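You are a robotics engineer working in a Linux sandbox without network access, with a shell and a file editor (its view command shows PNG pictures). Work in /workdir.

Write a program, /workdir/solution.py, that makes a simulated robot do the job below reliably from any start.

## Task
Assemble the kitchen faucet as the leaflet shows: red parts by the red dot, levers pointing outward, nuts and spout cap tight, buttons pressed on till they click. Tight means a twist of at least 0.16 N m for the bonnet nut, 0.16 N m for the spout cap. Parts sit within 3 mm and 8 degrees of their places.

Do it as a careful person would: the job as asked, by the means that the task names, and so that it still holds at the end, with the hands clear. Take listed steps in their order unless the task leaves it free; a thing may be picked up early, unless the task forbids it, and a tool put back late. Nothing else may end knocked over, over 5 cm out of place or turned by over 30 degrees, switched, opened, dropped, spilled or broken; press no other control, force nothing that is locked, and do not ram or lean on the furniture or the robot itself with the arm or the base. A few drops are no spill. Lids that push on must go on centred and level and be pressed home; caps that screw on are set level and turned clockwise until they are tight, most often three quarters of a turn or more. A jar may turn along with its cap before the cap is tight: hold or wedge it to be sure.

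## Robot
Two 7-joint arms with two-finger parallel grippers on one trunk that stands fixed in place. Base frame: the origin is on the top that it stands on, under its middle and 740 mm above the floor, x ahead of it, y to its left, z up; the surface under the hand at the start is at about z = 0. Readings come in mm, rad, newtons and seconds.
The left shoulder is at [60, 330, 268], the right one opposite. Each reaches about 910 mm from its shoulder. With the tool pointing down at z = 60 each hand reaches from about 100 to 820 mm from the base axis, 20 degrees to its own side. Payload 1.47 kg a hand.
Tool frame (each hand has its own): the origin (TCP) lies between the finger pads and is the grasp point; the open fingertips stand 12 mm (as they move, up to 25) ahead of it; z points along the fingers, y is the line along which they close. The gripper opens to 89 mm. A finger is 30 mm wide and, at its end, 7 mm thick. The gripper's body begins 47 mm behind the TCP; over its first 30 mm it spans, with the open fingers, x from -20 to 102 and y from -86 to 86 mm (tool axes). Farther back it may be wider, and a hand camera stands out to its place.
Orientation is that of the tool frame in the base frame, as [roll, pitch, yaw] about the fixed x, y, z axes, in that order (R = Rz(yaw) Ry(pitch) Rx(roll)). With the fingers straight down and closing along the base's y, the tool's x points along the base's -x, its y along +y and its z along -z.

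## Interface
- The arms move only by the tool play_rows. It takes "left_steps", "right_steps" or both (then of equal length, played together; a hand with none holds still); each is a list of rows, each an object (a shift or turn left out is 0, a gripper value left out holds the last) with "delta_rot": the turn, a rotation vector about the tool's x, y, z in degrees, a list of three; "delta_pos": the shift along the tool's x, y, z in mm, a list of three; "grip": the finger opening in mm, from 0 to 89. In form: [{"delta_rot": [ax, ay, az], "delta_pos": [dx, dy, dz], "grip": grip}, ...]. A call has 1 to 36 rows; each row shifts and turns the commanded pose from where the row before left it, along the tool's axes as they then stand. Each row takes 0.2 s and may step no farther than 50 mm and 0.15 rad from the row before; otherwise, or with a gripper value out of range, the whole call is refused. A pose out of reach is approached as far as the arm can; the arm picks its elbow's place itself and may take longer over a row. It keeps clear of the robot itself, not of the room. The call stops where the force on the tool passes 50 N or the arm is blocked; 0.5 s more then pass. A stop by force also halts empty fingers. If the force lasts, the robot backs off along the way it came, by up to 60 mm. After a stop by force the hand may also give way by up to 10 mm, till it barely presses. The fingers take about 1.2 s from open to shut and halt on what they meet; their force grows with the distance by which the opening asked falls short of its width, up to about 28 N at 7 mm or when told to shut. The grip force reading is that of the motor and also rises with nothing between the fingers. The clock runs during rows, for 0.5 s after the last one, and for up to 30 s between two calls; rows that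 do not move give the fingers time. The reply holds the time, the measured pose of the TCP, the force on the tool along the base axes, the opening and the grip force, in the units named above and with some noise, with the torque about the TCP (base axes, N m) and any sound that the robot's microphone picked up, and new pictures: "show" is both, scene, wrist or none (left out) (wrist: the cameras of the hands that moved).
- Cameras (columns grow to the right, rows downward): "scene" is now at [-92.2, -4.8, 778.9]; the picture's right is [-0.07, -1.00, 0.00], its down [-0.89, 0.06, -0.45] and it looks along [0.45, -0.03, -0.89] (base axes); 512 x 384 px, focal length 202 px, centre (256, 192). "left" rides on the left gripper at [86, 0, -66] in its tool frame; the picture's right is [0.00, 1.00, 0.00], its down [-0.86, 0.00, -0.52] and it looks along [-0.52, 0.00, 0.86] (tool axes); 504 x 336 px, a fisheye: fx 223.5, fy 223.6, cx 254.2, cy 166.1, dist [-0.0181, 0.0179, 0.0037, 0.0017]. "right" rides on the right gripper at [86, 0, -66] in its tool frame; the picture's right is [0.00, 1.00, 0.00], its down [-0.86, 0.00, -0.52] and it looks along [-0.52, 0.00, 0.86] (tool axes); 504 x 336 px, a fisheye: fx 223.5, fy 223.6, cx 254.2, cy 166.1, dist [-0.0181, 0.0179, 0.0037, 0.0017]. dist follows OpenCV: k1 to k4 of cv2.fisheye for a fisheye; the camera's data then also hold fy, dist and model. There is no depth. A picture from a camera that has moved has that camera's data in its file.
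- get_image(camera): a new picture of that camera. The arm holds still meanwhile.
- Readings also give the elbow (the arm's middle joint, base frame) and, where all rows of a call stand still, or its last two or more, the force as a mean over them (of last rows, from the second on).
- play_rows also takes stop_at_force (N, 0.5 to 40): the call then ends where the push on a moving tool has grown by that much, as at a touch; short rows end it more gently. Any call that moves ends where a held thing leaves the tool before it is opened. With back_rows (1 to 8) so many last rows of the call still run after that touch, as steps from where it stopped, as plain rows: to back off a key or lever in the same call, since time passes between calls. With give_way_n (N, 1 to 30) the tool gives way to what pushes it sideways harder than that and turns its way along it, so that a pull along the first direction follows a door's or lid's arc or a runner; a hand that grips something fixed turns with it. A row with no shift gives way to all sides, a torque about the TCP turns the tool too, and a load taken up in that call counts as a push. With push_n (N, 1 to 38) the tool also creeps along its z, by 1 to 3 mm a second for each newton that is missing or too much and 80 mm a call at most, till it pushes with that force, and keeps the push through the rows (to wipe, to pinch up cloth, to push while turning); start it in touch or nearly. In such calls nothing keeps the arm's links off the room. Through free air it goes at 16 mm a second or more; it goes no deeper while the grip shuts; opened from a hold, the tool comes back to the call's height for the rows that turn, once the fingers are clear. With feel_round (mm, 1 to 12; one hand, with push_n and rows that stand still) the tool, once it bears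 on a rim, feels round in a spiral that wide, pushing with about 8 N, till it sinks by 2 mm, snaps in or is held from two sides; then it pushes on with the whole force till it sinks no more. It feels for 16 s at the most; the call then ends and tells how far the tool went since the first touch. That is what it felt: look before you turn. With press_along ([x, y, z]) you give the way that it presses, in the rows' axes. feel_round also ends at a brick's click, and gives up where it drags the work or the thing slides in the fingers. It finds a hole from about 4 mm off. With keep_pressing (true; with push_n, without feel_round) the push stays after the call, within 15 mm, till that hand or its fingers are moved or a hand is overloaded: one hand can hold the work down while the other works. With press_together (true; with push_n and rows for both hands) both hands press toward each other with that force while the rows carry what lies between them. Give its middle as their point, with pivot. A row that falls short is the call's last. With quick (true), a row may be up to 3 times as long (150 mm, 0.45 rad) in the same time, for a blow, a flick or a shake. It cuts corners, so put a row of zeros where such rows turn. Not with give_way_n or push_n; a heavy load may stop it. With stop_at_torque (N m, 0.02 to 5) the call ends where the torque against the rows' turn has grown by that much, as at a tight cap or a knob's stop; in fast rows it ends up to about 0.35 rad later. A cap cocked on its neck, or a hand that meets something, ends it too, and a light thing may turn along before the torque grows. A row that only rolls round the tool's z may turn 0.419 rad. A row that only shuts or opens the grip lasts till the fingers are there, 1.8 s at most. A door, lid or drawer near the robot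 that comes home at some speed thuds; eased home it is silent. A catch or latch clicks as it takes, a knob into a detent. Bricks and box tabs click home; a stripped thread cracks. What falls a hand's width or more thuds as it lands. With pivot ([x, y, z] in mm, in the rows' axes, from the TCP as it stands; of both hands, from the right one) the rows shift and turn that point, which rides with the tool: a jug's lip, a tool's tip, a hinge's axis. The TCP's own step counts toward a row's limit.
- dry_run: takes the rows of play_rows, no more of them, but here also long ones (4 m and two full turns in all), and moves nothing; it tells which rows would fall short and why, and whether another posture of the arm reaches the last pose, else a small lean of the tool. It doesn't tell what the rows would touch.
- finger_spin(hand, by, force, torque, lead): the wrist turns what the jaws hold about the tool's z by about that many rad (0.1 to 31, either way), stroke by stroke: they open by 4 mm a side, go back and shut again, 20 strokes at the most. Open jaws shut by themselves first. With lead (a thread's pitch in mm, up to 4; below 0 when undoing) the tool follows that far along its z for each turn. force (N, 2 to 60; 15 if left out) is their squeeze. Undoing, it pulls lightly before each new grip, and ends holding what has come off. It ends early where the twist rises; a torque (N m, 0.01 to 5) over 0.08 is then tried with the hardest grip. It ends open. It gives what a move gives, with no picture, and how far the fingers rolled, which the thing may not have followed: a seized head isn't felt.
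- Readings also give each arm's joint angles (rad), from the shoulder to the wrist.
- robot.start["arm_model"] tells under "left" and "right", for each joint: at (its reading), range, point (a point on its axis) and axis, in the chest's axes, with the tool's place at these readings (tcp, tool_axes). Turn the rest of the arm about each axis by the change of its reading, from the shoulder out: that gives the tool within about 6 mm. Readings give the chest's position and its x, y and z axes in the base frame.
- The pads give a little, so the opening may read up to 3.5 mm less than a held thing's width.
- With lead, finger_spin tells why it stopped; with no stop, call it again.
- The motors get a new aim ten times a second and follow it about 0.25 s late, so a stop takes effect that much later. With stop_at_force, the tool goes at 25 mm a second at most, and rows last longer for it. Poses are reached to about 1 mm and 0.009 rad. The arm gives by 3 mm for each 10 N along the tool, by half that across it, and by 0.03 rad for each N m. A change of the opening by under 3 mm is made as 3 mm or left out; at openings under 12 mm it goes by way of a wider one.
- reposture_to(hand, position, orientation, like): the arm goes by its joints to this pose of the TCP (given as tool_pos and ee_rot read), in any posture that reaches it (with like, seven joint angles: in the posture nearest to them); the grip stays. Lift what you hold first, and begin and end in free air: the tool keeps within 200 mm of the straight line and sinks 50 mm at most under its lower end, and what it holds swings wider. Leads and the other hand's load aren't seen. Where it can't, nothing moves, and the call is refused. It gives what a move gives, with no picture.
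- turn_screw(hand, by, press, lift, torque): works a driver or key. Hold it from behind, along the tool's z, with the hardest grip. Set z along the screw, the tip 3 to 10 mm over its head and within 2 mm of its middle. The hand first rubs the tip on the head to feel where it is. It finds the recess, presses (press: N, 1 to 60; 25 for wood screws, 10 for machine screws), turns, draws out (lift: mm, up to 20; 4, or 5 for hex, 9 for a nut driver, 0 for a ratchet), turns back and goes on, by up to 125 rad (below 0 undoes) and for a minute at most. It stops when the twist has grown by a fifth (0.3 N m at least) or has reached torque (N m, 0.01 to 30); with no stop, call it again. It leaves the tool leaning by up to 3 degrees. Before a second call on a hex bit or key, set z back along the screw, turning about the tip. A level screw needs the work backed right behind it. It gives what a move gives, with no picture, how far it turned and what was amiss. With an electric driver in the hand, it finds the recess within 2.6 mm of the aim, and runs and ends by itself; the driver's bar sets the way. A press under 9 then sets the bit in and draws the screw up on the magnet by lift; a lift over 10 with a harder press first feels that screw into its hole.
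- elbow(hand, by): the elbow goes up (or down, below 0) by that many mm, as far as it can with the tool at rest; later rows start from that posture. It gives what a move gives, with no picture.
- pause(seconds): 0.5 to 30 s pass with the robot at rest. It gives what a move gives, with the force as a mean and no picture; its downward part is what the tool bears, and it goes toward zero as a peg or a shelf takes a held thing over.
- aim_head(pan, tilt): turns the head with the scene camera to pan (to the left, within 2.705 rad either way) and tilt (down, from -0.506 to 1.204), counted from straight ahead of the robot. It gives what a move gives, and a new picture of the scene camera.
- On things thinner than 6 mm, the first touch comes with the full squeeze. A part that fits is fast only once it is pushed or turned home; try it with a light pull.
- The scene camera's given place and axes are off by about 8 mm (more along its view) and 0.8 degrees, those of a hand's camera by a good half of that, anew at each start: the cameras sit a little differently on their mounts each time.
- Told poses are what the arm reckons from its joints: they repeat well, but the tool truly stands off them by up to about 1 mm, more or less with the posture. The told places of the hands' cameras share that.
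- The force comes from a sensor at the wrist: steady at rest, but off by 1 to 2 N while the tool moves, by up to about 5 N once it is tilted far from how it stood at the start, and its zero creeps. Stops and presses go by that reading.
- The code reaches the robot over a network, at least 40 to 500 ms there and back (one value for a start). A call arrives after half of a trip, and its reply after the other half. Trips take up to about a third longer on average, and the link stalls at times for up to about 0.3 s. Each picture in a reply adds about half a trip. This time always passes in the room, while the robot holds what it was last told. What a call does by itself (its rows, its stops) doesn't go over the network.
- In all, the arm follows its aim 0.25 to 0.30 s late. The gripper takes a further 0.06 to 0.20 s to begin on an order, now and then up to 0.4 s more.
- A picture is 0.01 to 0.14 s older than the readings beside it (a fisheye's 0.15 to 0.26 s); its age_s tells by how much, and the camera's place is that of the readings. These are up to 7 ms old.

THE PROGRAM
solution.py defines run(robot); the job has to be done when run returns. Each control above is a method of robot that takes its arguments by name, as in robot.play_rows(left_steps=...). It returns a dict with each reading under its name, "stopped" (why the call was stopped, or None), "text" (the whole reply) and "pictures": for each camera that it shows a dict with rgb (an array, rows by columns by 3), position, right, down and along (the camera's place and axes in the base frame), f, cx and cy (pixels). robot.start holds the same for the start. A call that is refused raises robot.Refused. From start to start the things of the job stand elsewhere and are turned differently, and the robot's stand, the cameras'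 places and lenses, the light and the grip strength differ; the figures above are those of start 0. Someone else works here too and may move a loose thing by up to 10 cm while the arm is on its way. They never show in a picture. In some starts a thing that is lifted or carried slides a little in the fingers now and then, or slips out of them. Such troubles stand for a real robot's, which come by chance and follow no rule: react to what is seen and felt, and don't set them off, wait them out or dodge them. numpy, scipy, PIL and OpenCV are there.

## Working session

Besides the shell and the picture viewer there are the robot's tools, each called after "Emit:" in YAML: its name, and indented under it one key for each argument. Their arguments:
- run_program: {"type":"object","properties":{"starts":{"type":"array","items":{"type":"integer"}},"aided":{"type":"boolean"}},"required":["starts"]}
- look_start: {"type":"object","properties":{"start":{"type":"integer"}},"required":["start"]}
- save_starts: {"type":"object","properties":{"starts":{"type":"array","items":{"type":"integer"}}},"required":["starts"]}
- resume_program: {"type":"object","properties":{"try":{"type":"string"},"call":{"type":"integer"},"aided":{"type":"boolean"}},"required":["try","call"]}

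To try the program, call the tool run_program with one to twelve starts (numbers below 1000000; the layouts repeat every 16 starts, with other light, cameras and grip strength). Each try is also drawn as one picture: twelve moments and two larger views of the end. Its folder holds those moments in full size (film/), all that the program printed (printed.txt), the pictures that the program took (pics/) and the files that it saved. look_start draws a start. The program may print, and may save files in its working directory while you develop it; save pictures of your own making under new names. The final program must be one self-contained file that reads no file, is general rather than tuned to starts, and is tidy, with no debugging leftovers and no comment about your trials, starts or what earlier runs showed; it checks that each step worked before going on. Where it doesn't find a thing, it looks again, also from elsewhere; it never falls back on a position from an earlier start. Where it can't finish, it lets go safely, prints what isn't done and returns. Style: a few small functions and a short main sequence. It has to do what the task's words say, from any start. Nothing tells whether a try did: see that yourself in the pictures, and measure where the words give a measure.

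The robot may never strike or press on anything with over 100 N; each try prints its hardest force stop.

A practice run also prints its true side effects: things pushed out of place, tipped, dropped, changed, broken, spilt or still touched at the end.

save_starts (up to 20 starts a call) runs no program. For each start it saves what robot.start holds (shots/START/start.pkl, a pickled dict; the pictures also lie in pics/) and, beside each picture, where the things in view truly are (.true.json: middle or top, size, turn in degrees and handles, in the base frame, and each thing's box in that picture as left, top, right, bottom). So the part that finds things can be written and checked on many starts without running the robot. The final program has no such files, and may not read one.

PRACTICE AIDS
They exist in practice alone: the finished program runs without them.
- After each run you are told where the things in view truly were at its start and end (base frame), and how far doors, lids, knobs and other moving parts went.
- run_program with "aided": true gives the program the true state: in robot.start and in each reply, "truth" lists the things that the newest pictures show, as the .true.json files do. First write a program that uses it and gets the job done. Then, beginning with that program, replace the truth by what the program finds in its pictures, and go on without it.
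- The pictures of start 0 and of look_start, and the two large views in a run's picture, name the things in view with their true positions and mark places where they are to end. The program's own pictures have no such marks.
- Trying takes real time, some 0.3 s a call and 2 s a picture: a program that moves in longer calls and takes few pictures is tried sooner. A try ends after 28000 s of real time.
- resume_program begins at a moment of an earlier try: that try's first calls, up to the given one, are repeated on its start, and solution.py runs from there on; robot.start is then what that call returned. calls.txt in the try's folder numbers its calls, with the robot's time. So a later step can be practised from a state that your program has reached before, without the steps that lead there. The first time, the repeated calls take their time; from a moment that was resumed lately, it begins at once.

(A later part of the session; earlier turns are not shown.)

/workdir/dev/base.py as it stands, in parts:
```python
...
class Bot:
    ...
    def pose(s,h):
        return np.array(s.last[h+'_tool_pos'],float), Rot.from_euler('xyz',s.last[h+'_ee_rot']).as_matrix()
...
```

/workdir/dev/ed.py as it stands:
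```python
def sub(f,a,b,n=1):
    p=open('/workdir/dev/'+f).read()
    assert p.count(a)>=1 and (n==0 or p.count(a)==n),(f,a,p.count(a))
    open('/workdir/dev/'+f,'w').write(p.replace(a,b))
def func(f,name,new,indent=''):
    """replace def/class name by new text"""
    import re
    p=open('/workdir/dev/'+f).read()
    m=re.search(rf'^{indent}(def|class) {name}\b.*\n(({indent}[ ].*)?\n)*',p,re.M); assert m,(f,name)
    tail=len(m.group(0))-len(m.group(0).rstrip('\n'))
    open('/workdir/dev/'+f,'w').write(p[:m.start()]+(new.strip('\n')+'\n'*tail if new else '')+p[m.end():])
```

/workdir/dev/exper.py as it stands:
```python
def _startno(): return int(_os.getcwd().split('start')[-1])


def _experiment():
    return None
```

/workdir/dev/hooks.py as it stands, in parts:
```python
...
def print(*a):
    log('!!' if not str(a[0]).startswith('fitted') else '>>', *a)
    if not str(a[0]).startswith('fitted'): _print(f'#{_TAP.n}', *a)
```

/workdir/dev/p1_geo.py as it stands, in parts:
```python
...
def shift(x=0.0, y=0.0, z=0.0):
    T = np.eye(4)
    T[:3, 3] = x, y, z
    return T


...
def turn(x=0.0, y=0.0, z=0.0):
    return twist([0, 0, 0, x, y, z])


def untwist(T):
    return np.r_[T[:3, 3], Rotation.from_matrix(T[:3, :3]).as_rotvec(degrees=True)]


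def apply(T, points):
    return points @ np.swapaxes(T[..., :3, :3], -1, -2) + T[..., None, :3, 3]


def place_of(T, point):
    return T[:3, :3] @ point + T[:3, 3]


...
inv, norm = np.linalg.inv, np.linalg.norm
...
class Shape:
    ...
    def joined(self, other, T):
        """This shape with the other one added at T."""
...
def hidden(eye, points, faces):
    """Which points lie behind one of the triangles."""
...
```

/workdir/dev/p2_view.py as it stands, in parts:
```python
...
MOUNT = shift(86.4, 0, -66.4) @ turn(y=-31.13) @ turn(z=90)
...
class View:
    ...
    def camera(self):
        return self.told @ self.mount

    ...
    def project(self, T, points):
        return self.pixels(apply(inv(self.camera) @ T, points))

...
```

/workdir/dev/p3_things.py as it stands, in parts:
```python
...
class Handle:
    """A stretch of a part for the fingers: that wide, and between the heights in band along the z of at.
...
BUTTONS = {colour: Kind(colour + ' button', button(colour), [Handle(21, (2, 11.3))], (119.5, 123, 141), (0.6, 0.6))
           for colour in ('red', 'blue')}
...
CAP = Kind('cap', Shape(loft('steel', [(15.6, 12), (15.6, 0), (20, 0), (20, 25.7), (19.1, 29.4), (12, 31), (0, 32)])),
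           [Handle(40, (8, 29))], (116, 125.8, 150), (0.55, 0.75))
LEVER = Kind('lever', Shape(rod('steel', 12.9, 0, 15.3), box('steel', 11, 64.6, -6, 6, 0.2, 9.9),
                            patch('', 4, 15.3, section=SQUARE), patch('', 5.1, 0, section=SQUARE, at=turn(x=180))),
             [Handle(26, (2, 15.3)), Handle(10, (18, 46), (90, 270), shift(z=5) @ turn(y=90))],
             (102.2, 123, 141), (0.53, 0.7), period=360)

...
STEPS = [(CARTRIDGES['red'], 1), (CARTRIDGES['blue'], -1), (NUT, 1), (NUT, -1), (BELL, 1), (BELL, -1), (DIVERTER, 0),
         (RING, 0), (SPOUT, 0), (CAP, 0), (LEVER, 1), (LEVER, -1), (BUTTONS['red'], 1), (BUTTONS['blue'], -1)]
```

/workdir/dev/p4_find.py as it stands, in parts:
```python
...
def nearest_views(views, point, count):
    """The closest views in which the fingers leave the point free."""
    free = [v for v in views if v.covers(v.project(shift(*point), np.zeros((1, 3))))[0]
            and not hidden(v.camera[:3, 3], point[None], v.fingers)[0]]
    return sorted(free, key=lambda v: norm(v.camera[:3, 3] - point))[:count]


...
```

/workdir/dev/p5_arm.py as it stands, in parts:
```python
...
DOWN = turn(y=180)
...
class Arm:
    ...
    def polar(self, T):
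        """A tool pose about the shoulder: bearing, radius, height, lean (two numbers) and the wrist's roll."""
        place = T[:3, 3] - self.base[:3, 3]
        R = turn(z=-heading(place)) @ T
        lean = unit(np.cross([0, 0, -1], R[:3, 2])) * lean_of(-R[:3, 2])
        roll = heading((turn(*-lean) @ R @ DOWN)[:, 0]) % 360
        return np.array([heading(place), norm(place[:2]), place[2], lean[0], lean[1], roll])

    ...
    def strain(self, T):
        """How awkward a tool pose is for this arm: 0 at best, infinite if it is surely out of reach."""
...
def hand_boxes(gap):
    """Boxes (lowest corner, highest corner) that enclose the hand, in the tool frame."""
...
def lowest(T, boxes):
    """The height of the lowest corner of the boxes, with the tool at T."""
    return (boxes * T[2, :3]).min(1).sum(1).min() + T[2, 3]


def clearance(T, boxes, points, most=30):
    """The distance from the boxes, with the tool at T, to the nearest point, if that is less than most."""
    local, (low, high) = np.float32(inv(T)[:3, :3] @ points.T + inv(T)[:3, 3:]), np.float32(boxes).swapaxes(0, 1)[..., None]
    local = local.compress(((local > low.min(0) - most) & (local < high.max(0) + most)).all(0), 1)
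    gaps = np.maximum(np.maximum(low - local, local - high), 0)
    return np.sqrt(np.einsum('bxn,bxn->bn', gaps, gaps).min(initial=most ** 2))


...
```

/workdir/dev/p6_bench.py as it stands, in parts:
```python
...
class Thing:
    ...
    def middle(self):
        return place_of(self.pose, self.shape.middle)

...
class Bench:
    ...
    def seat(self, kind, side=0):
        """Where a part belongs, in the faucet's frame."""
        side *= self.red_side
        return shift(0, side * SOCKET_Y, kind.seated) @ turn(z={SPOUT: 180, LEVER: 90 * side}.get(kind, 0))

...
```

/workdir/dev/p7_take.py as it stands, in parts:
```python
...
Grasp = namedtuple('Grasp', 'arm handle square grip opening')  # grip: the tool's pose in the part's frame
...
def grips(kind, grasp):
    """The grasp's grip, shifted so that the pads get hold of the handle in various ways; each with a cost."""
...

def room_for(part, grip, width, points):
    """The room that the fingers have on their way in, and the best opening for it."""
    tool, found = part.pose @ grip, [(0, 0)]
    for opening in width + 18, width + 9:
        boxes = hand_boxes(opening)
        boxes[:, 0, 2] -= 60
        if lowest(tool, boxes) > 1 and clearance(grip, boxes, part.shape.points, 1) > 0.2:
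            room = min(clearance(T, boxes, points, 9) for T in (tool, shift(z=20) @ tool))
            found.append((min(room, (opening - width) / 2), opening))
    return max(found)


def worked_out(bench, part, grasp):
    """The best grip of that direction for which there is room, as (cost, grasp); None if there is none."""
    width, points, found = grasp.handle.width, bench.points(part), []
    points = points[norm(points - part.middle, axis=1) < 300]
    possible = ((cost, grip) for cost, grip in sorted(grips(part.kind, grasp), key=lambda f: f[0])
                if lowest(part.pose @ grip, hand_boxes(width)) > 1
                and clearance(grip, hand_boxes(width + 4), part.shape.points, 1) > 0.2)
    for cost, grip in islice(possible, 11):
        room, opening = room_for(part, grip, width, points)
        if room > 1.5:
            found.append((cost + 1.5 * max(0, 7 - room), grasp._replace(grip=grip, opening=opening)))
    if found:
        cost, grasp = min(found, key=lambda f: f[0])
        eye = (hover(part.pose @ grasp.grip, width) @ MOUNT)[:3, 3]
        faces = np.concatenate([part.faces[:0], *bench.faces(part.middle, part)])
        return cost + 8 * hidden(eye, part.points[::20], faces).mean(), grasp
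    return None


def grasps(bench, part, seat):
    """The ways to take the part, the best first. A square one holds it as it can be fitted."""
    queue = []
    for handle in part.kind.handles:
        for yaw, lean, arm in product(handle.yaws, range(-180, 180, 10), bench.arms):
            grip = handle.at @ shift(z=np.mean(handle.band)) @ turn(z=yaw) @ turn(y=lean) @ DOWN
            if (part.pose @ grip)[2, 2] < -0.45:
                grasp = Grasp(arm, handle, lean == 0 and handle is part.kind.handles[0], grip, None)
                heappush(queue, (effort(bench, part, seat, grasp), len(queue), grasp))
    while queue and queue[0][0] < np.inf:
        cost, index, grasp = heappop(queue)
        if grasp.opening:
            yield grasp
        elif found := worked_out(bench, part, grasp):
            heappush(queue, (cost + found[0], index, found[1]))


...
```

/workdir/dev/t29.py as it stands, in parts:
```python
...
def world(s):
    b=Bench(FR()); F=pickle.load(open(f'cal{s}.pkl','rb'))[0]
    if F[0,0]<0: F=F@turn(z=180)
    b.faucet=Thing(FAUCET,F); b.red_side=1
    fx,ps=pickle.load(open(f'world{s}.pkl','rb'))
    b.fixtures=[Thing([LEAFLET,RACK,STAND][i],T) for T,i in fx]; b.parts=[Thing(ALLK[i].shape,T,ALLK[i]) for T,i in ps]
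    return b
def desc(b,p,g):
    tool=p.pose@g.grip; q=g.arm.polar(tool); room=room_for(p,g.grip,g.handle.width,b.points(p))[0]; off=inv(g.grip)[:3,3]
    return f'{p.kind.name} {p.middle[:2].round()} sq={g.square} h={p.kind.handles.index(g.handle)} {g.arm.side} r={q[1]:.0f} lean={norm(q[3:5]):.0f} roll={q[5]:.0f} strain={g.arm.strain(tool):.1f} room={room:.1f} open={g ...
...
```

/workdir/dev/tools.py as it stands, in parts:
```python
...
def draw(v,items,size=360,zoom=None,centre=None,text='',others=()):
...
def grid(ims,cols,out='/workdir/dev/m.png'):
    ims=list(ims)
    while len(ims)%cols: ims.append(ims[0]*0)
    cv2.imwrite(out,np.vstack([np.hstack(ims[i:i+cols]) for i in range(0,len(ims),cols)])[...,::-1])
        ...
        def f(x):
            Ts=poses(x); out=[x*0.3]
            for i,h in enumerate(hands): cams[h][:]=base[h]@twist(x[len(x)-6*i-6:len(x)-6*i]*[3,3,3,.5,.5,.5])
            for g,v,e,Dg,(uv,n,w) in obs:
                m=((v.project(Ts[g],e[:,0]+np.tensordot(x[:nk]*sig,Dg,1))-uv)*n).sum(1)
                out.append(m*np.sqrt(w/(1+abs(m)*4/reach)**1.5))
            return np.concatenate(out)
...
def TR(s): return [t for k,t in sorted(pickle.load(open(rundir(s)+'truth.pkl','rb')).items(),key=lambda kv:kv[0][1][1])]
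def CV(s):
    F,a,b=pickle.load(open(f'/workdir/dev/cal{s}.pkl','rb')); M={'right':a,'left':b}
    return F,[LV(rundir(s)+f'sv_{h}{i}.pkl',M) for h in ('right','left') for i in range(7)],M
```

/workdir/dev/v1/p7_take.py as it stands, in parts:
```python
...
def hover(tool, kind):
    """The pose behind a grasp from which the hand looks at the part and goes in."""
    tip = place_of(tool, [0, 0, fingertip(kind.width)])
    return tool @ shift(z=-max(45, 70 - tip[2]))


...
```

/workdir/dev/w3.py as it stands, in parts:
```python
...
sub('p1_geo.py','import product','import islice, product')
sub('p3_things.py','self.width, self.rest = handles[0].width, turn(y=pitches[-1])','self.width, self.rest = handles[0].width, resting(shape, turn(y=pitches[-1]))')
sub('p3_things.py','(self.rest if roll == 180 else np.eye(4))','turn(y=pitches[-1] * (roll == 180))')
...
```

```bash
cd /workdir/dev; sed -i 's/part.middle, axis=1) < 300\]/part.middle, axis=1) < 400]/' p7_take.py; (timeout 500 python3 t29.py q 1 2 3 4 5 6 7 > o1.txt 2>&1 &  timeout 500 python3 t29.py q 9 11 13 14 15 > o2.txt 2>&1; wait); cat o1.txt o2.txt | cut -c1-170 | grep -v -E "sq=True.*room=9.0 open=18.*\[[0-2]\.[0-9]s\]$"
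```

```text
1:
   bell [242. 310.] sq=False h=0 left r=190 lean=20 roll=186 strain=2.0 room=9.0 open=18 off=[ 8.2 -0.  43.1] low=16.4 [0.5s]
   spout [ 510. -388.] sq=True h=0 right r=462 lean=20 roll=190 strain=2.0 room=9.0 open=18 off=[ 0.  -0.  57.4] low=27.2 [7.8s]
   lever [464. -53.  10.] NONE [8.9s]
   red button [ 131. -193.] sq=False h=0 right r=157 lean=20 roll=178 strain=5.2 room=9.0 open=18 off=[ 8.3  0.  29.2] low=1.2 [0.6s]  [21s]
2:
   OBSTACLE for spout: blue button [ 239. -342.    6.]
   spout [ 342. -517.] sq=True h=0 right r=347 lean=23 roll=162 strain=2.3 room=9.0 open=18 off=[ 0.   0.  57.4] low=25.2 [21.3s]
   cap [ 325. -163.   16.] NONE [22.6s]
   lever [ 103. -454.] sq=False h=0 right r=129 lean=40 roll=146 strain=4.1 room=9.0 open=18 off=[17.6  0.  30.7] low=5.6 [0.4s]
   red button [ 160. -311.] sq=False h=0 right r=110 lean=40 roll=184 strain=4.3 room=9.0 open=18 off=[13.3  0.  28.8] low=1.3 [0.5s]
   blue button [ 239. -342.] sq=False h=0 right r=181 lean=20 roll=184 strain=2.0 room=9.0 open=18 off=[ 8.3 -0.  29.2] low=1.2 [0.4s]  [48s]
3:
   red cartridge [188. 190.] sq=False h=0 left r=197 lean=20 roll=191 strain=2.0 room=9.0 open=18 off=[15.1  0.  66.3] low=38.6 [0.2s]
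   bell [91. 50.] sq=True h=0 right r=390 lean=0 roll=141 strain=7.1 room=6.0 open=18 off=[-12.  -0.  38.] low=15.0 [1.4s]
   OBSTACLE for spout: lever [283.  -1.   8.]
   spout [ 439. -373.] sq=True h=0 right r=424 lean=21 roll=230 strain=2.5 room=9.0 open=18 off=[ 0.  -0.  57.4] low=29.3 [9.0s]
   lever [283.  -1.] sq=False h=0 left r=400 lean=50 roll=210 strain=6.5 room=9.0 open=18 off=[-15.6   0.   30.4] low=3.5 [17.4s]
   red button [ 179. -305.] sq=False h=0 right r=125 lean=30 roll=183 strain=5.5 room=9.0 open=18 off=[12.3 -0.  29. ] low=1.6 [0.5s]
   blue button [ 144. -235.] sq=False h=0 right r=131 lean=30 roll=177 strain=4.7 room=9.0 open=18 off=[12.3 -0.  29. ] low=1.6 [0.5s]  [32s]
4:
   red cartridge [108. 139.] sq=False h=0 left r=201 lean=10 roll=167 strain=5.3 room=9.0 open=18 off=[ 7.7 -0.  68. ] low=40.9 [0.3s]
   nut [182. 220.] sq=False h=0 left r=172 lean=20 roll=171 strain=3.3 room=9.0 open=18 off=[ 3.  -0.  31.1] low=1.7 [0.1s]
   lever [  62. -198.] sq=False h=0 right r=121 lean=40 roll=157 strain=6.3 room=9.0 open=18 off=[11.6  0.  30.7] low=1.7 [0.3s]
   lever [ 185. -328.] sq=False h=0 right r=130 lean=30 roll=214 strain=6.4 room=9.0 open=18 off=[ 4.3 -0.  32.9] low=1.1 [0.4s]  [6s]
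5:
   blue cartridge [215. 297.] sq=False h=0 left r=168 lean=30 roll=146 strain=3.1 room=9.0 open=18 off=[22.1 -0.  61.5] low=34.9 [0.2s]
   nut [232. 219.] sq=False h=0 left r=209 lean=10 roll=205 strain=2.9 room=9.0 open=18 off=[ 1.5 -0.  31.2] low=4.0 [0.1s]
   nut [78. 61.] sq=False h=0 left r=266 lean=10 roll=295 strain=5.4 room=7.8 open=18 off=[-4.5 -0.  31.2] low=2.9 [0.8s]
   OBSTACLE for spout: lever [ 219. -173.    8.]
   spout [ 439. -330.] sq=True h=0 right r=397 lean=1 roll=160 strain=0.1 room=9.0 open=18 off=[ 0.   0.  57.4] low=44.9 [6.5s]
   lever [ 219. -173.] sq=False h=0 right r=206 lean=10 roll=197 strain=2.9 room=9.0 open=18 off=[ 4.5 -0.  33.1] low=5.9 [0.3s]
   red button [ 132. -211.] sq=False h=0 right r=143 lean=30 roll=181 strain=3.3 room=9.0 open=18 off=[12.3  0.  29. ] low=1.6 [0.4s]
   blue button [294. -32.] sq=False h=0 left r=438 lean=20 roll=148 strain=2.8 room=4.4 open=9 off=[ 2.3 -0.  31.2] low=1.0 [13.2s]  [24s]
6:
   nut [204. 338.] sq=False h=0 left r=154 lean=30 roll=174 strain=3.0 room=7.2 open=18 off=[ 7.4  0.  30.9] low=1.3 [0.1s]
   ring [105.  63.] sq=True h=0 left r=271 lean=0 roll=275 strain=3.1 room=6.7 open=18 off=[-3.   0.  25.8] low=2.0 [0.6s]
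   OBSTACLE for spout: red button [ 182. -193.    6.]
   lever [ 159. -405.] sq=False h=0 right r=139 lean=30 roll=163 strain=4.2 room=9.0 open=18 off=[ 4.3 -0.  32.9] low=1.1 [0.3s]
   red button [ 182. -193.] sq=False h=0 right r=186 lean=20 roll=177 strain=2.0 room=9.0 open=18 off=[ 8.3 -0.  29.2] low=1.2 [0.4s]
   blue button [ 151. -235.] sq=False h=0 right r=135 lean=30 roll=179 strain=4.2 room=9.0 open=18 off=[12.3 -0.  29. ] low=1.6 [0.4s]  [5s]
7:
   blue cartridge [ 328. -193.] sq=True h=0 right r=296 lean=0 roll=152 strain=0.1 room=6.1 open=18 off=[ 6.  -0.  62.6] low=37.5 [0.3s]
   nut [189. 165.] sq=False h=0 left r=213 lean=10 roll=195 strain=2.0 room=9.0 open=18 off=[ 1.5 -0.  31.2] low=4.0 [0.1s]
   ring [228. 232.] sq=False h=0 left r=198 lean=10 roll=180 strain=3.7 room=9.0 open=18 off=[ 1.  -0.  27.8] low=1.4 [0.5s]
   OBSTACLE for spout: cap [ 193. -238.   16.]
   spout [ 351. -513.] sq=True h=0 right r=376 lean=20 roll=213 strain=2.1 room=9.0 open=18 off=[ 0.  -0.  57.4] low=27.2 [7.0s]
   cap [ 193. -238.] sq=False h=0 right r=169 lean=30 roll=133 strain=3.3 room=8.0 open=18 off=[ 9.3 -0.  37.1] low=8.1 [0.7s]
   lever [ 298. -137.] sq=False h=0 right r=285 lean=40 roll=244 strain=4.8 room=2.7 open=18 off=[20.6  0.  32.7] low=9.0 [14.0s]
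   blue button [ 197. -150.] sq=True h=0 right r=218 lean=0 roll=156 strain=5.3 room=5.6 open=18 off=[ 9.  -0.  27.3] low=2.0 [0.7s]  [26s]
9:
   diverter [329.  -1.] sq=True h=0 right r=421 lean=0 roll=309 strain=2.0 room=7.2 open=18 off=[-6.   0.  44.6] low=19.3 [1.9s]
   OBSTACLE for spout: lever [ 238. -286.    8.]
   spout [ 444. -447.] sq=True h=0 right r=458 lean=21 roll=295 strain=3.7 room=9.0 open=18 off=[ 0.  -0.  57.4] low=29.6 [8.3s]
   cap [ 277. -175.] sq=False h=0 right r=263 lean=30 roll=72 strain=5.5 room=4.5 open=9 off=[ 9.3  0.  37.1] low=8.1 [14.8s]
   lever [ 238. -286.] sq=False h=0 right r=167 lean=20 roll=180 strain=3.9 room=7.8 open=18 off=[ 3.  0. 33.] low=3.1 [0.3s]
   blue button [ 283. -370.] sq=True h=0 right r=226 lean=0 roll=190 strain=4.2 room=9.0 open=18 off=[ 0.   0.  27.3] low=2.0 [0.3s]  [28s]
11:
   bell [189. 268.] sq=False h=0 left r=153 lean=30 roll=176 strain=3.0 room=9.0 open=18 off=[12.  0. 42.] low=14.7 [0.4s]
   ring [260. 378.] sq=False h=0 left r=209 lean=10 roll=181 strain=2.3 room=9.0 open=18 off=[ 1.   0.  27.8] low=1.4 [0.6s]
   spout [ 443. -434.   20.] NONE [5.5s]
   lever [217. -82.] sq=False h=0 right r=320 lean=30 roll=257 strain=6.7 room=8.9 open=18 off=[ 4.3 -0.  32.9] low=1.1 [5.9s]
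   red button [ 144. -228.] sq=False h=0 right r=136 lean=30 roll=175 strain=4.2 room=9.0 open=18 off=[12.3 -0.  29. ] low=1.6 [0.5s]
   blue button [301. -25.] sq=False h=0 right r=392 lean=30 roll=233 strain=3.9 room=4.4 open=9 off=[12.3 -0.  31. ] low=3.4 [18.7s]  [34s]
13:
   blue cartridge [183. 313.] sq=False h=0 left r=136 lean=30 roll=187 strain=4.2 room=9.0 open=18 off=[22.1 -0.  61.5] low=34.9 [0.2s]
   nut [86. -5.] sq=False h=1 left r=338 lean=20 roll=260 strain=4.0 room=9.0 open=18 off=[ 2.6  0.  30.5] low=1.2 [2.1s]
   bell [  53. -102.] sq=True h=0 right r=228 lean=0 roll=148 strain=7.3 room=6.5 open=18 off=[ 0. -0. 38.] low=15.0 [0.7s]
   OBSTACLE for spout: cap [ 251. -315.   16.]
   spout [ 337. -432.] sq=True h=0 right r=292 lean=1 roll=176 strain=0.1 room=9.0 open=18 off=[ 0.   0.  57.4] low=45.2 [4.8s]
   cap [ 251. -315.] sq=False h=0 right r=197 lean=20 roll=147 strain=2.1 room=9.0 open=18 off=[ 6.3 -0.  37.7] low=9.6 [0.6s]
   lever [ 162. -247.] sq=False h=0 right r=110 lean=40 roll=319 strain=8.6 room=9.0 open=18 off=[-17.6  -0.   30.7] low=5.6 [1.0s]
   red button [ 194. -344.] sq=False h=0 right r=138 lean=30 roll=201 strain=4.4 room=9.0 open=18 off=[12.3 -0.  29. ] low=1.6 [0.5s]
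   blue button [ 148. -143.] sq=False h=0 right r=204 lean=50 roll=97 strain=11.8 room=9.0 open=18 off=[-14.1  -0.   28.6] low=1.0 [7.2s]  [19s]
14:
   nut [192. 235.] sq=False h=0 left r=169 lean=20 roll=207 strain=4.4 room=9.0 open=18 off=[ 3.  -0.  31.1] low=1.7 [0.2s]
   nut [200. 312.] sq=False h=0 left r=149 lean=30 roll=157 strain=3.1 room=9.0 open=18 off=[ 7.4  0.  30.9] low=1.3 [0.2s]
   spout [ 502. -328.] sq=True h=0 right r=497 lean=1 roll=234 strain=0.5 room=9.0 open=18 off=[ 0.  -0.  57.4] low=33.5 [18.3s]
   lever [333.  -7.   8.] NONE [17.7s]
   red button [ 263. -274.] sq=False h=0 right r=215 lean=10 roll=180 strain=1.6 room=9.0 open=18 off=[ 1.2  0.  29.2] low=1.4 [0.3s]
   blue button [ 240. -328.] sq=False h=0 right r=182 lean=20 roll=179 strain=2.0 room=9.0 open=18 off=[ 8.3 -0.  29.2] low=1.2 [0.4s]  [40s]
15:
   nut [118.  50.] sq=True h=0 right r=385 lean=0 roll=93 strain=6.2 room=8.7 open=18 off=[-6.  -0.  27.2] low=2.5 [0.2s]
   OBSTACLE for spout: lever [ 283. -223.    8.]
   lever [ 283. -223.] sq=False h=0 right r=231 lean=20 roll=99 strain=3.4 room=8.9 open=18 off=[ 6.  0. 33.] low=4.1 [1.9s]
   lever [  99. -512.] sq=False h=0 right r=175 lean=20 roll=155 strain=3.5 room=9.0 open=18 off=[ 6. -0. 33.] low=4.1 [0.2s]
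   red button [ 187. -353.] sq=False h=0 right r=133 lean=30 roll=176 strain=4.6 room=9.0 open=18 off=[12.3  0.  29. ] low=1.6 [0.5s]
   blue button [ 147. -254.] sq=False h=0 right r=119 lean=30 roll=155 strain=7.1 room=9.0 open=18 off=[12.3 -0.  29. ] low=1.6 [0.6s]  [8s]
```

```bash
cd /workdir/dev; python3 - <<'E'
from tools import *
for s in 1,10,14,11,3:
    print(s,[(t['name'],t['centre'],t.get('yaw'),t.get('tilt')) for t in TR(s) if any(w in t['name'] for w in('lever','faucet','swivel','cold button'))])
E
ls ../shots | head -30; ls ../shots/14 ../shots/14/pics
```

```text
1 [('lever handle', [312.0, -409.0, 8.0], -81.0, 0), ('swivel spout', [509.0, -385.0, 24.0], 174.0, 20), ('lever handle', [523.0, -376.0, 8.0], -99.0, 0), ('cold button', [254.0, -146.0, 6.0], -179.0, 0)]
10 [('lever handle', [330.0, -372.0, 8.0], 5.0, 0), ('swivel spout', [345.0, -363.0, 24.0], 155.0, 20), ('cold button', [249.0, -284.0, 6.0], -117.0, 0), ('lever handle', [294.0, 27.0, 8.0], -174.0, 0)]
14 [('swivel spout', [503.0, -328.0, 43.0], -131.0, 1), ('cold button', [241.0, -328.0, 6.0], -143.0, 0), ('lever handle', [145.0, -45.0, 8.0], 147.0, 0), ('lever handle', [334.0, -8.0, 8.0], -82.0, 0)]
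11 [('swivel spout', [443.0, -435.0, 22.0], -132.0, 79), ('lever handle', [279.0, -281.0, 8.0], -94.0, 0), ('lever handle', [216.0, -83.0, 8.0], -101.0, 0), ('cold button', [300.0, -25.0, 6.0], 59.0, 0)]
3 [('lever handle', [332.0, -402.0, 8.0], 169.0, 0), ('swivel spout', [440.0, -372.0, 25.0], -141.0, 22), ('cold button', [146.0, -235.0, 6.0], 29.0, 0), ('lever handle', [283.0, -1.0, 8.0], -173.0, 0)]
0
1
10
11
12
13
14
15
2
3
4
5
6
7
8
9
../shots/14:
pics
start.pkl

../shots/14/pics:
000_left.json
000_left.png
000_left.true.json
000_right.json
000_right.png
000_right.true.json
000_scene.json
000_scene.png
000_scene.true.json
```

```bash
cd /workdir/dev; cat > t32.py <<'E'
from t29 import *
ims=[]
for s,c in (1,[523,-376,8]),(10,[330,-372,8]),(14,[334,-8,8]),(11,[443,-435,22]):
    F,V,M=CV(s); c=np.array(c,float)
    vs=nearest_views(V,c,4)
    for v in vs:
        uv=v.project(np.eye(4),c[None])[0]
        ims.append(draw(v,[],size=300,zoom=2.0*norm(v.camera[:3,3]-c)/330,centre=uv,text=f'{s} {v.camera[:3,3].round()}'))
grid(ims,4)
E
python3 t32.py
```

```text
(no output)
```

View /workdir/dev/m.png

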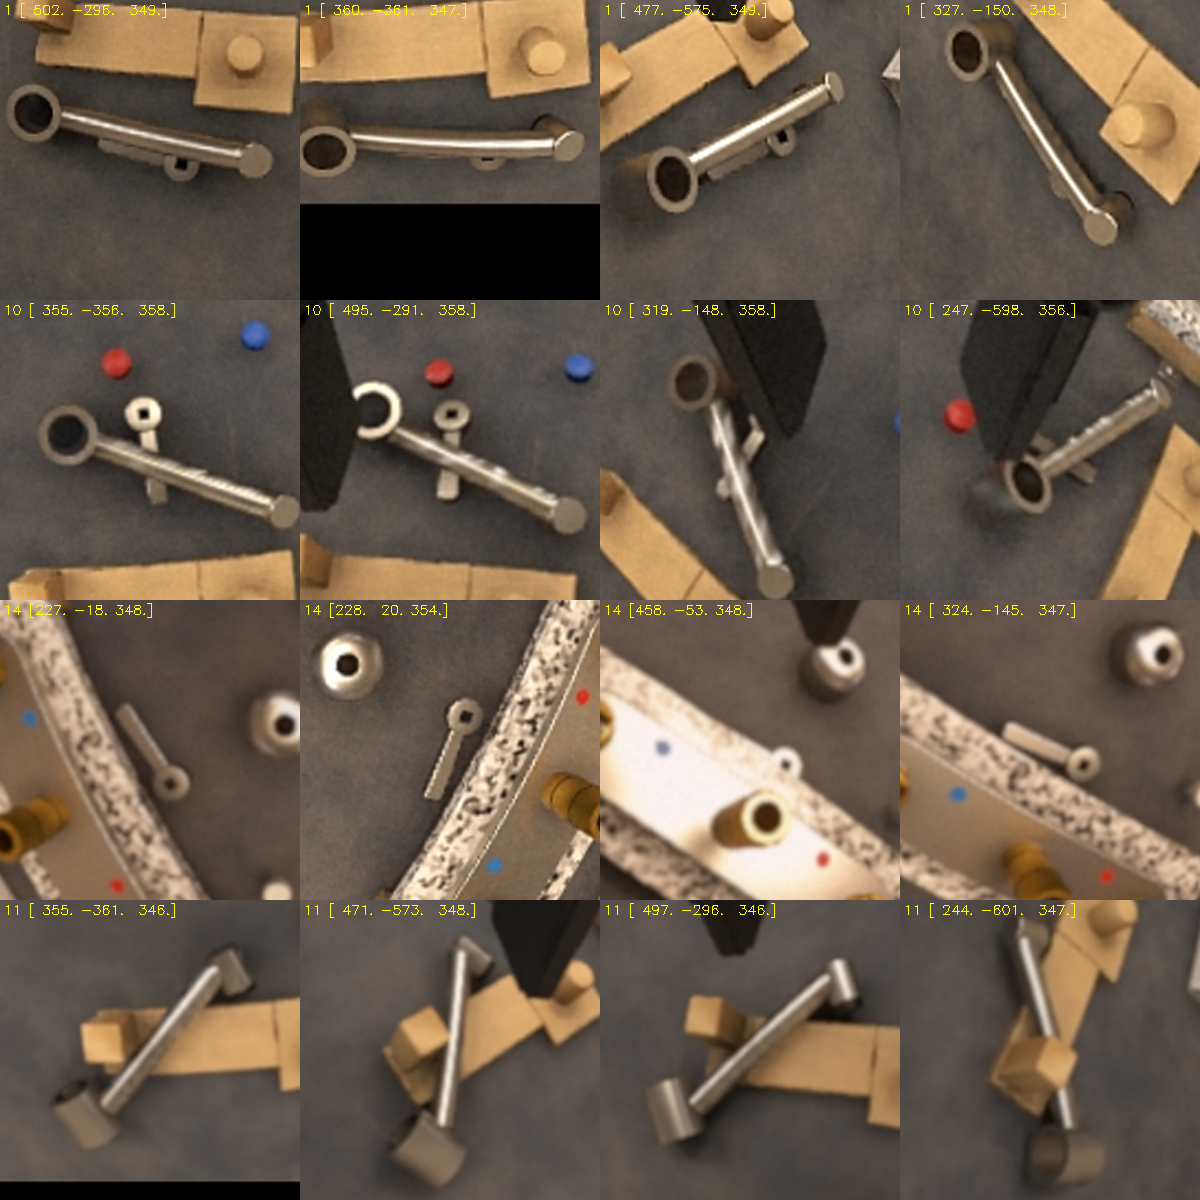

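```bash
cd /workdir/dev; python3 - <<'E'
from ed import *
sub('p3_things.py','''             [Handle(26, (2, 15.3)), Handle(10, (18, 46), (90, 270), shift(z=5) @ turn(y=90))],
''','''             [Handle(26, (2, 15.3)), Handle(10, (18, 46), (90, 270), shift(z=5) @ turn(y=90)),
              Handle(12, (1, 9.9), (0, 180), shift(30)), Handle(77.5, (1, 9.9), (90, 270), shift(25.85))],
''')
func('p7_take.py','room_for','''
def room_for(part, grip, width, points):
    """The room that the fingers have on their way in, and the best opening for it."""
    tool, found = part.pose @ grip, [(0, 0)]
    for opening in width + 9, min(width + 18, 89):
        boxes = hand_boxes(opening)
        boxes[:, 0, 2] -= 60
        if lowest(tool, boxes) < 1 or clearance(grip, boxes, part.shape.points, 1) < 0.2:
            continue
        room = clearance(tool, boxes, points, (opening - width) / 2)
        if room < 1.5:
            break
        found.append((clearance(shift(z=20) @ tool, boxes, points, room), opening))
    return max(found)
''')
func('p7_take.py','worked_out','''
def worked_out(bench, part, grasp):
    """The best grip of that direction for which there is room, as (cost, grasp); the cost is infinite if there is none."""
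    width, points, best = grasp.handle.width, bench.points(part), (np.inf, None)
    points = points[norm(points - place_of(part.pose @ grasp.grip, [0, 0, -140]), axis=1) < 240]
    for cost, grip in sorted(grips(part.kind, grasp), key=lambda f: f[0]):
        if cost < best[0] and lowest(part.pose @ grip, hand_boxes(width)) > 1:
            room, opening = room_for(part, grip, width, points)
            cost += 1.5 * max(0, 7 - room)
            if room > 1.5 and cost < best[0] and clearance(grip, hand_boxes(width + 4), part.shape.points, 1) > 0.2:
                best = cost, grasp._replace(grip=grip, opening=opening)
    if best[1]:
        eye = (hover(part.pose @ best[1].grip, width) @ MOUNT)[:3, 3]
        faces = np.concatenate([part.faces[:0], *bench.faces(part.middle, part)])
        return best[0] + 8 * hidden(eye, part.points[::20], faces).mean(), best[1]
    return best
''')
sub('p7_take.py','''        elif found := worked_out(bench, part, grasp):
            heappush(queue, (cost + found[0], index, found[1]))
''','''        else:
            more, grasp = worked_out(bench, part, grasp)
            heappush(queue, (cost + more, index, grasp))
''')
E
(timeout 500 python3 t29.py q 2 3 9 > o1.txt 2>&1 &  timeout 500 python3 t29.py q 11 13 14 > o2.txt 2>&1; wait); cat o1.txt o2.txt | cut -c1-170 | grep -v -E "sq=True.*room=9.0 open=18.*\[[0-2]\.[0-9]s\]$"
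```

```text
2:
   OBSTACLE for spout: blue button [ 239. -342.    6.]
   spout [ 342. -517.] sq=True h=0 right r=347 lean=23 roll=162 strain=2.3 room=9.0 open=18 off=[ 0.   0.  57.4] low=25.2 [19.3s]
   cap [ 325. -163.   16.] NONE [34.7s]
   lever [ 103. -454.] sq=False h=0 right r=129 lean=40 roll=146 strain=4.1 room=9.0 open=18 off=[17.6  0.  30.7] low=5.6 [0.4s]
   red button [ 160. -311.] sq=False h=0 right r=110 lean=40 roll=184 strain=4.3 room=9.0 open=18 off=[13.3  0.  28.8] low=1.3 [0.4s]
   blue button [ 239. -342.] sq=False h=0 right r=181 lean=20 roll=184 strain=2.0 room=9.0 open=18 off=[ 8.3 -0.  29.2] low=1.2 [0.3s]  [57s]
3:
   red cartridge [188. 190.] sq=False h=0 left r=197 lean=20 roll=191 strain=2.0 room=9.0 open=18 off=[15.1  0.  66.3] low=38.6 [0.2s]
   bell [91. 50.] sq=True h=0 right r=390 lean=0 roll=141 strain=7.1 room=6.0 open=18 off=[-12.  -0.  38.] low=15.0 [0.7s]
   OBSTACLE for spout: lever [283.  -1.   8.]
   spout [ 439. -373.] sq=True h=0 right r=424 lean=21 roll=230 strain=2.5 room=9.0 open=18 off=[ 0.  -0.  57.4] low=29.3 [5.4s]
   lever [283.  -1.] sq=False h=0 left r=400 lean=50 roll=210 strain=6.5 room=9.0 open=18 off=[-15.6   0.   30.4] low=3.5 [8.4s]
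   red button [ 179. -305.] sq=False h=0 right r=125 lean=30 roll=183 strain=5.5 room=9.0 open=18 off=[12.3 -0.  29. ] low=1.6 [0.3s]
   blue button [ 144. -235.] sq=False h=0 right r=131 lean=30 roll=177 strain=4.7 room=9.0 open=18 off=[12.3 -0.  29. ] low=1.6 [0.3s]  [17s]
9:
   diverter [329.  -1.] sq=True h=0 right r=421 lean=0 roll=309 strain=2.0 room=7.2 open=18 off=[-6.   0.  44.6] low=19.3 [0.6s]
   OBSTACLE for spout: lever [ 238. -286.    8.]
   spout [ 444. -447.] sq=True h=0 right r=458 lean=21 roll=295 strain=3.7 room=9.0 open=18 off=[ 0.  -0.  57.4] low=29.6 [6.2s]
   cap [ 277. -175.] sq=False h=0 right r=261 lean=20 roll=73 strain=4.7 room=4.5 open=9 off=[-5.7 -0.  33.7] low=1.7 [10.8s]
   lever [ 238. -286.] sq=False h=0 right r=167 lean=20 roll=180 strain=3.9 room=7.8 open=18 off=[ 3.  0. 33.] low=3.1 [0.3s]
   blue button [ 283. -370.] sq=True h=0 right r=226 lean=0 roll=190 strain=4.2 room=9.0 open=18 off=[ 0.   0.  27.3] low=2.0 [0.2s]  [20s]
11:
   bell [189. 268.] sq=False h=0 left r=153 lean=30 roll=176 strain=3.0 room=9.0 open=18 off=[12.  0. 42.] low=14.7 [0.4s]
   ring [260. 378.] sq=False h=0 left r=209 lean=10 roll=181 strain=2.3 room=9.0 open=18 off=[ 1.   0.  27.8] low=1.4 [0.4s]
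   OBSTACLE for spout: lever [217. -82.   8.]
   spout [ 443. -434.] sq=False h=2 right r=358 lean=23 roll=153 strain=2.4 room=3.9 open=18 off=[114.5  -6.7  47.8] low=10.1 [10.0s]
   lever [217. -82.] sq=False h=2 right r=278 lean=0 roll=202 strain=0.1 room=4.7 open=18 off=[42.   0.  28.2] low=3.0 [3.6s]
   red button [ 144. -228.] sq=False h=0 right r=136 lean=30 roll=175 strain=4.2 room=9.0 open=18 off=[12.3 -0.  29. ] low=1.6 [0.3s]
   blue button [301. -25.] sq=False h=0 right r=392 lean=30 roll=233 strain=3.9 room=4.4 open=9 off=[12.3 -0.  31. ] low=3.4 [7.9s]  [24s]
13:
   blue cartridge [183. 313.] sq=False h=0 left r=136 lean=30 roll=187 strain=4.2 room=9.0 open=18 off=[22.1 -0.  61.5] low=34.9 [0.2s]
   nut [86. -5.] sq=False h=1 left r=338 lean=20 roll=260 strain=4.0 room=9.0 open=18 off=[ 2.6  0.  30.5] low=1.2 [1.2s]
   bell [  53. -102.] sq=True h=0 right r=228 lean=0 roll=148 strain=7.3 room=6.5 open=18 off=[ 0. -0. 38.] low=15.0 [0.5s]
   OBSTACLE for spout: cap [ 251. -315.   16.]
   spout [ 337. -432.] sq=True h=0 right r=292 lean=1 roll=176 strain=0.1 room=9.0 open=18 off=[ 0.   0.  57.4] low=45.2 [3.4s]
   cap [ 251. -315.] sq=False h=0 right r=197 lean=20 roll=147 strain=2.1 room=9.0 open=18 off=[ 6.3 -0.  37.7] low=9.6 [0.6s]
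   lever [ 162. -247.] sq=False h=0 right r=110 lean=40 roll=319 strain=8.6 room=9.0 open=18 off=[-17.6  -0.   30.7] low=5.6 [0.8s]
   red button [ 194. -344.] sq=False h=0 right r=138 lean=30 roll=201 strain=4.4 room=9.0 open=18 off=[12.3 -0.  29. ] low=1.6 [0.4s]
   blue button [ 148. -143.] sq=False h=0 right r=204 lean=50 roll=97 strain=11.8 room=9.0 open=18 off=[-14.1  -0.   28.6] low=1.0 [3.9s]  [13s]
14:
   nut [192. 235.] sq=False h=0 left r=169 lean=20 roll=207 strain=4.4 room=9.0 open=18 off=[ 3.  -0.  31.1] low=1.7 [0.1s]
   nut [200. 312.] sq=False h=0 left r=149 lean=30 roll=157 strain=3.1 room=9.0 open=18 off=[ 7.4  0.  30.9] low=1.3 [0.1s]
   spout [ 502. -328.] sq=True h=0 right r=497 lean=1 roll=234 strain=0.5 room=9.0 open=18 off=[ 0.  -0.  57.4] low=33.5 [12.0s]
   lever [333.  -7.   8.] NONE [15.1s]
   red button [ 263. -274.] sq=False h=0 right r=215 lean=10 roll=180 strain=1.6 room=9.0 open=18 off=[ 1.2  0.  29.2] low=1.4 [0.2s]
   blue button [ 240. -328.] sq=False h=0 right r=182 lean=20 roll=179 strain=2.0 room=9.0 open=18 off=[ 8.3 -0.  29.2] low=1.2 [0.3s]  [30s]
```

```bash
cd /workdir/dev; cat > t33.py <<'E'
from t29 import *
b=world(14); F=b.faucet.pose; print(untwist(F))
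p=[p for p in b.parts if p.kind is LEVER and p.middle[0]>300][0]; print(untwist(p.pose), untwist(inv(F)@p.pose))
for q in b.parts: print(q.kind.name,q.middle)
b.parts=[q for q in b.parts if q.kind in (LEVER,CAP,*BUTTONS.values())]
for kind,side in STEPS[:8]: b.faucet.shape=b.faucet.shape.joined(kind.shape,b.seat(kind,side))
h=LEVER.handles[3]
for yaw in 90,270:
  for lean in range(-60,61,10):
    grip = h.at @ shift(z=np.mean(h.band)) @ turn(z=yaw) @ turn(y=lean) @ DOWN
    g=Grasp(b.arms[0],h,False,grip,None); c,w=worked_out(b,p,g)
    print(yaw,lean,c,[round(a.strain(p.pose@grip),1) for a in b.arms],len(list(grips(LEVER,g))),[a.polar(p.pose@grip)[5].round() for a in b.arms], max([clearance(p.pose@G,hand_boxes(86),b.points(p)) for _,G in grips(LEVER,g) if lowest(p.pose@G,hand_boxes(77.5))>1],default=None))
E
python3 t33.py
```

```text
[400.03  -0.01   0.     0.     0.    -0.16]
[329.96  18.62   0.     0.     0.   -82.6 ] [-70.13  18.44   0.     0.     0.   -82.44]
ring [ 88.73 107.26   4.55]
diverter [302.03 124.76  13.5 ]
red button [ 263.45 -274.3     6.45]
blue button [ 240.16 -327.87    6.46]
lever [333.3   -7.07   7.65]
lever [145.58 -43.95   7.65]
nut [191.75 235.08   7.57]
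nut [200.04 312.19   7.57]
spout [ 502.28 -328.1    41.54]
bell [237.55  15.39  19.95]
bell [322.9  295.89  19.95]
cap [ 317.77 -224.17   15.96]
red cartridge [490.13 243.8   30.  ]
blue cartridge [388.34 229.37  30.  ]
90 -60 inf [np.float64(9.9), np.float64(11.0)] 53 [np.float64(318.0), np.float64(58.0)] None
90 -50 inf [np.float64(8.5), np.float64(8.7)] 53 [np.float64(318.0), np.float64(58.0)] None
90 -40 inf [np.float64(7.1), np.float64(6.9)] 61 [np.float64(318.0), np.float64(58.0)] 0.0
90 -30 inf [np.float64(5.6), np.float64(5.4)] 62 [np.float64(318.0), np.float64(58.0)] 0.0
90 -20 inf [np.float64(4.3), np.float64(3.9)] 62 [np.float64(318.0), np.float64(58.0)] 0.0
90 -10 inf [np.float64(3.3), np.float64(2.8)] 62 [np.float64(318.0), np.float64(58.0)] 0.0
90 0 inf [np.float64(2.3), np.float64(1.8)] 70 [np.float64(318.0), np.float64(58.0)] 0.0
90 10 inf [np.float64(3.3), np.float64(2.8)] 62 [np.float64(318.0), np.float64(58.0)] 0.0
90 20 inf [np.float64(4.3), np.float64(3.8)] 62 [np.float64(318.0), np.float64(58.0)] 0.0
90 30 inf [np.float64(5.3), np.float64(4.8)] 62 [np.float64(318.0), np.float64(58.0)] 0.0
90 40 inf [np.float64(7.1), np.float64(6.0)] 61 [np.float64(318.0), np.float64(58.0)] 0.0
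90 50 inf [np.float64(8.9), np.float64(7.7)] 53 [np.float64(318.0), np.float64(58.0)] 0.0
90 60 inf [np.float64(10.5), np.float64(9.3)] 53 [np.float64(318.0), np.float64(58.0)] 0.0
270 -60 inf [np.float64(8.4), np.float64(7.9)] 53 [np.float64(138.0), np.float64(238.0)] None
270 -50 inf [np.float64(6.8), np.float64(6.3)] 53 [np.float64(138.0), np.float64(238.0)] None
270 -40 inf [np.float64(4.9), np.float64(4.6)] 61 [np.float64(138.0), np.float64(238.0)] 0.0
270 -30 inf [np.float64(3.2), np.float64(3.4)] 62 [np.float64(138.0), np.float64(238.0)] 0.0
270 -20 inf [np.float64(2.2), np.float64(2.4)] 62 [np.float64(138.0), np.float64(238.0)] 0.0
270 -10 inf [np.float64(1.2), np.float64(1.4)] 62 [np.float64(138.0), np.float64(238.0)] 0.0
270 0 inf [np.float64(0.2), np.float64(0.4)] 70 [np.float64(138.0), np.float64(238.0)] 0.0
270 10 inf [np.float64(1.2), np.float64(1.4)] 62 [np.float64(138.0), np.float64(238.0)] 0.0
270 20 inf [np.float64(2.2), np.float64(2.5)] 62 [np.float64(138.0), np.float64(238.0)] 0.0
270 30 inf [np.float64(3.5), np.float64(4.0)] 62 [np.float64(138.0), np.float64(238.0)] 0.0
270 40 inf [np.float64(5.0), np.float64(5.5)] 61 [np.float64(138.0), np.float64(238.0)] 0.0
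270 50 inf [np.float64(6.4), np.float64(7.3)] 53 [np.float64(138.0), np.float64(238.0)] 0.0
270 60 inf [np.float64(7.8), np.float64(9.6)] 53 [np.float64(138.0), np.float64(238.0)] 0.0
```

```bash
cd /workdir/dev; cat >> t33.py <<'E'
print('---')
for lean in -30,30:
  grip = h.at @ shift(z=np.mean(h.band)) @ turn(z=270) @ turn(y=lean) @ DOWN
  for c,G in list(grips(LEVER,Grasp(b.arms[0],h,False,grip,None))):
    T=p.pose@G
    if lowest(T,hand_boxes(77.5))<1: continue
    P=b.points(p); L=apply(inv(T),P); B=hand_boxes(86)
    ins=((L[:,None]>=B[:,0])&(L[:,None]<=B[:,1])).all(2)
    print(lean,round(c,1),T[:3,3],T[:3,2],round(lowest(T,hand_boxes(77.5)),1),ins.sum(0),P[ins.any(1)].mean(0))
E
python3 t33.py | sed -n '/---/,$p' | cut -c1-200 | awk 'NR%3==0'
```

```text
-30 4.7 [331.27  -7.28  25.92] [-0.5  -0.06 -0.87] 3.8 [   0   23   35  296    0   16   21   12  124 1734    0   58  146    0] [395.8  -10.48  98.38]
30 3.7 [336.3   -6.62  24.19] [ 0.5   0.06 -0.87] 2.1 [ 0 17  4  0  0  6  0  0  0  0  0 65  0  0] [379.5  -11.2  105.67]
```

```bash
cd /workdir/dev; python3 - <<'E'
from ed import *
sub('p3_things.py','Handle(77.5, (1, 9.9), (90, 270), shift(25.85))','Handle(77.5, (1, 9.9), (81, 90, 99, 261, 270, 279), shift(25.85))')
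E
python3 t29.py q 14 | cut -c1-170; cat > t33.py <<'E'
from t29 import *
b=world(14); F=b.faucet.pose
p=[p for p in b.parts if p.kind is LEVER and p.middle[0]>300][0]
b.parts=[q for q in b.parts if q.kind in (LEVER,CAP,*BUTTONS.values())]
for kind,side in STEPS[:8]: b.faucet.shape=b.faucet.shape.joined(kind.shape,b.seat(kind,side))
for g in islice(grasps(b,p,F@b.seat(LEVER,1)),12): print(desc(b,p,g)[0])
E
python3 t33.py
```

```text
14:
   nut [192. 235.] sq=False h=0 left r=169 lean=20 roll=207 strain=4.4 room=9.0 open=18 off=[ 3.  -0.  31.1] low=1.7 [0.2s]
   nut [200. 312.] sq=False h=0 left r=149 lean=30 roll=157 strain=3.1 room=9.0 open=18 off=[ 7.4  0.  30.9] low=1.3 [0.1s]
   ring [ 89. 107.] sq=True h=0 left r=225 lean=0 roll=188 strain=6.7 room=9.0 open=18 off=[ 0.  -0.  25.8] low=2.0 [0.4s]
   OBSTACLE for spout: lever [333.  -7.   8.]
   spout [ 502. -328.] sq=True h=0 right r=497 lean=1 roll=234 strain=0.5 room=9.0 open=18 off=[ 0.  -0.  57.4] low=33.5 [14.9s]
   lever [333.  -7.   8.] NONE [20.7s]
   red button [ 263. -274.] sq=False h=0 right r=215 lean=10 roll=180 strain=1.6 room=9.0 open=18 off=[ 1.2  0.  29.2] low=1.4 [0.3s]
   blue button [ 240. -328.] sq=False h=0 right r=182 lean=20 roll=179 strain=2.0 room=9.0 open=18 off=[ 8.3 -0.  29.2] low=1.2 [0.3s]  [39s]
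lever [333.  -7.] sq=False h=3 right r=416 lean=0 roll=307 strain=2.0 room=3.9 open=12 off=[-8.  25.5 19.6] low=3.0
lever [333.  -7.] sq=False h=3 left r=426 lean=0 roll=51 strain=2.1 room=3.9 open=12 off=[-8.  25.5 19.6] low=3.0
lever [333.  -7.] sq=False h=3 right r=418 lean=10 roll=308 strain=3.0 room=1.8 open=12 off=[-1.1 25.5 20.8] low=1.3
lever [333.  -7.] sq=False h=3 left r=428 lean=10 roll=50 strain=3.1 room=1.8 open=12 off=[-1.1 25.5 20.8] low=1.3
```

```bash
cd /workdir/runs; for d in 021_start* 022_start[2459]; do echo "== $d"; grep -n -E "^!!" $d/log.txt | cut -c1-120; done; sed -n 1,60p ../dev/v1/exper.py
```

```text
== 021_start0
== 021_start1
== 021_start3
== 021_start6
== 022_start2
== 022_start4
== 022_start5
== 022_start9
def _startno(): return int(_os.getcwd().split('start')[-1])


def _map(robot):
    bench = Bench(robot); out = []
    for arm in bench.arms:
        o = arm.outward
        bench.travel(arm, arm.unpolar(-20 * o, 370, 250, 0, 0, 180))
        def test(tag, T, high=200):
            up = shift(z=high - T[2, 3]) @ T
            poses = arm.arc(arm.pose, up, 60); n = len(poses); poses += line(up, T, 45)
            poses = poses[-36:]
            txt = robot.r.dry_run(**{arm.side + '_steps': arm.rows(poses)})['text']
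            out.append((arm.side, tag, T, n, len(poses), txt))
        for r, b, roll in product(range(110, 260, 20), (-60, 0, 50), (60, 120, 180, 240, 300)):
            test(('near', r, b, roll), arm.unpolar(-b * o, r, 27, 0, 0, roll))
        if arm.side == 'left':
            continue
        for r in range(600, 780, 20):
            test(('far', r), arm.unpolar(20, r, 27, 0, 0, 180))
        for x, y, roll in product((70, 130, 190, 250, 310, 370), (-60, 0, 60, 120, 180, 240), (60, 120, 180, 240, 300)):
            b, r = arm.polar(shift(x, y))[:2]
            test(('cross', x, y, roll), arm.unpolar(b, r, 27, 0, 0, roll))
        for r, lean, d, up in product((130, 200, 300, 400, 500, 600), (25, 45, 60), range(0, 360, 45), (1, -1)):
            if up < 0 and lean > 30: continue
            T = arm.base @ turn(z=10) @ shift(r, 0, 27) @ turn(z=d) @ turn(y=lean) @ turn(z=0 if up < 0 else 180) @ DOWN
            if abs(arm.polar(T)[5] - 180) < 150: test(('lean', r, lean, d, up), T)
    _pk.dump(out, open('map.pkl', 'wb'))


def _drops(robot):
    bench, todo = Bench(robot), steps()
    bench.survey(); bench.find_faucet(); bench.find_fixtures(); bench.study_faucet()
    bench.find_parts([kind for kind, _ in todo])
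    rng = np.random.default_rng(_startno())
    for kind, seat in todo:
        try:
            arm, held = fetch(bench, kind, bench.faucet.pose @ seat)
            seat = min(seatings(kind, seat), key=lambda T: arm.strain(bench.faucet.pose @ T @ inv(held)))
            goal = shift(z=kind.clear - kind.seated) @ bench.faucet.pose @ seat @ inv(held)
            way = route(arm, goal, hand_boxes(arm.gap, apply(held, kind.shape.points)), bench.points())
            k = rng.integers(len(way) * 0.75)
            rows = arm.rows(way[:36])
            for row in rows[k:]: row['grip'] = kind.width + 20
            arm.call('play_rows', **{arm.side + '_steps': rows})
            log('DROPPED', kind.name, way[k][:3, 3])
            arm.grip(kind.width + 20)
        except Exception as e:
            log('exp trouble', repr(e))
            for arm in bench.arms:
                if arm.pose[2, 3] < 200: arm.grip(arm.gap + 15); arm.move(arm.pose @ shift(z=-40), 15)
    bench.parts = []
    bench.survey(); _dump(bench)
    things = {}
    for v in bench.views:
        for t in _records(v.source[0])[v.source[1]][2]['truth']: things[t['name'], tuple(np.round(np.array(t['centre']) / 8))] = t
    near = []
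    for t in sorted(things.values(), key=lambda t: t['centre'][1]):
        log('LIES', t)
        if 'leaflet' in t['name'] or t['centre'][2] < -20 or any(norm(np.subtract(t['centre'], n[0]['centre'])) < 5 for n in near): continue
```

```bash
cd /workdir/runs; for d in 019_start0 020_start0 021_start* 022_start[2459]; do echo "== $d"; grep -v -E "^#|^  =|^      |^====|^   #" $d/log.txt | cut -c1-150 | grep -v fitted | head -12; done
```

```text
== 019_start0
== 020_start0
== 021_start0
== 021_start1
== 021_start3
== 021_start6
== 022_start2
== 022_start4
== 022_start5
== 022_start9grep: 019_start0/log.txt: No such file or directory
```

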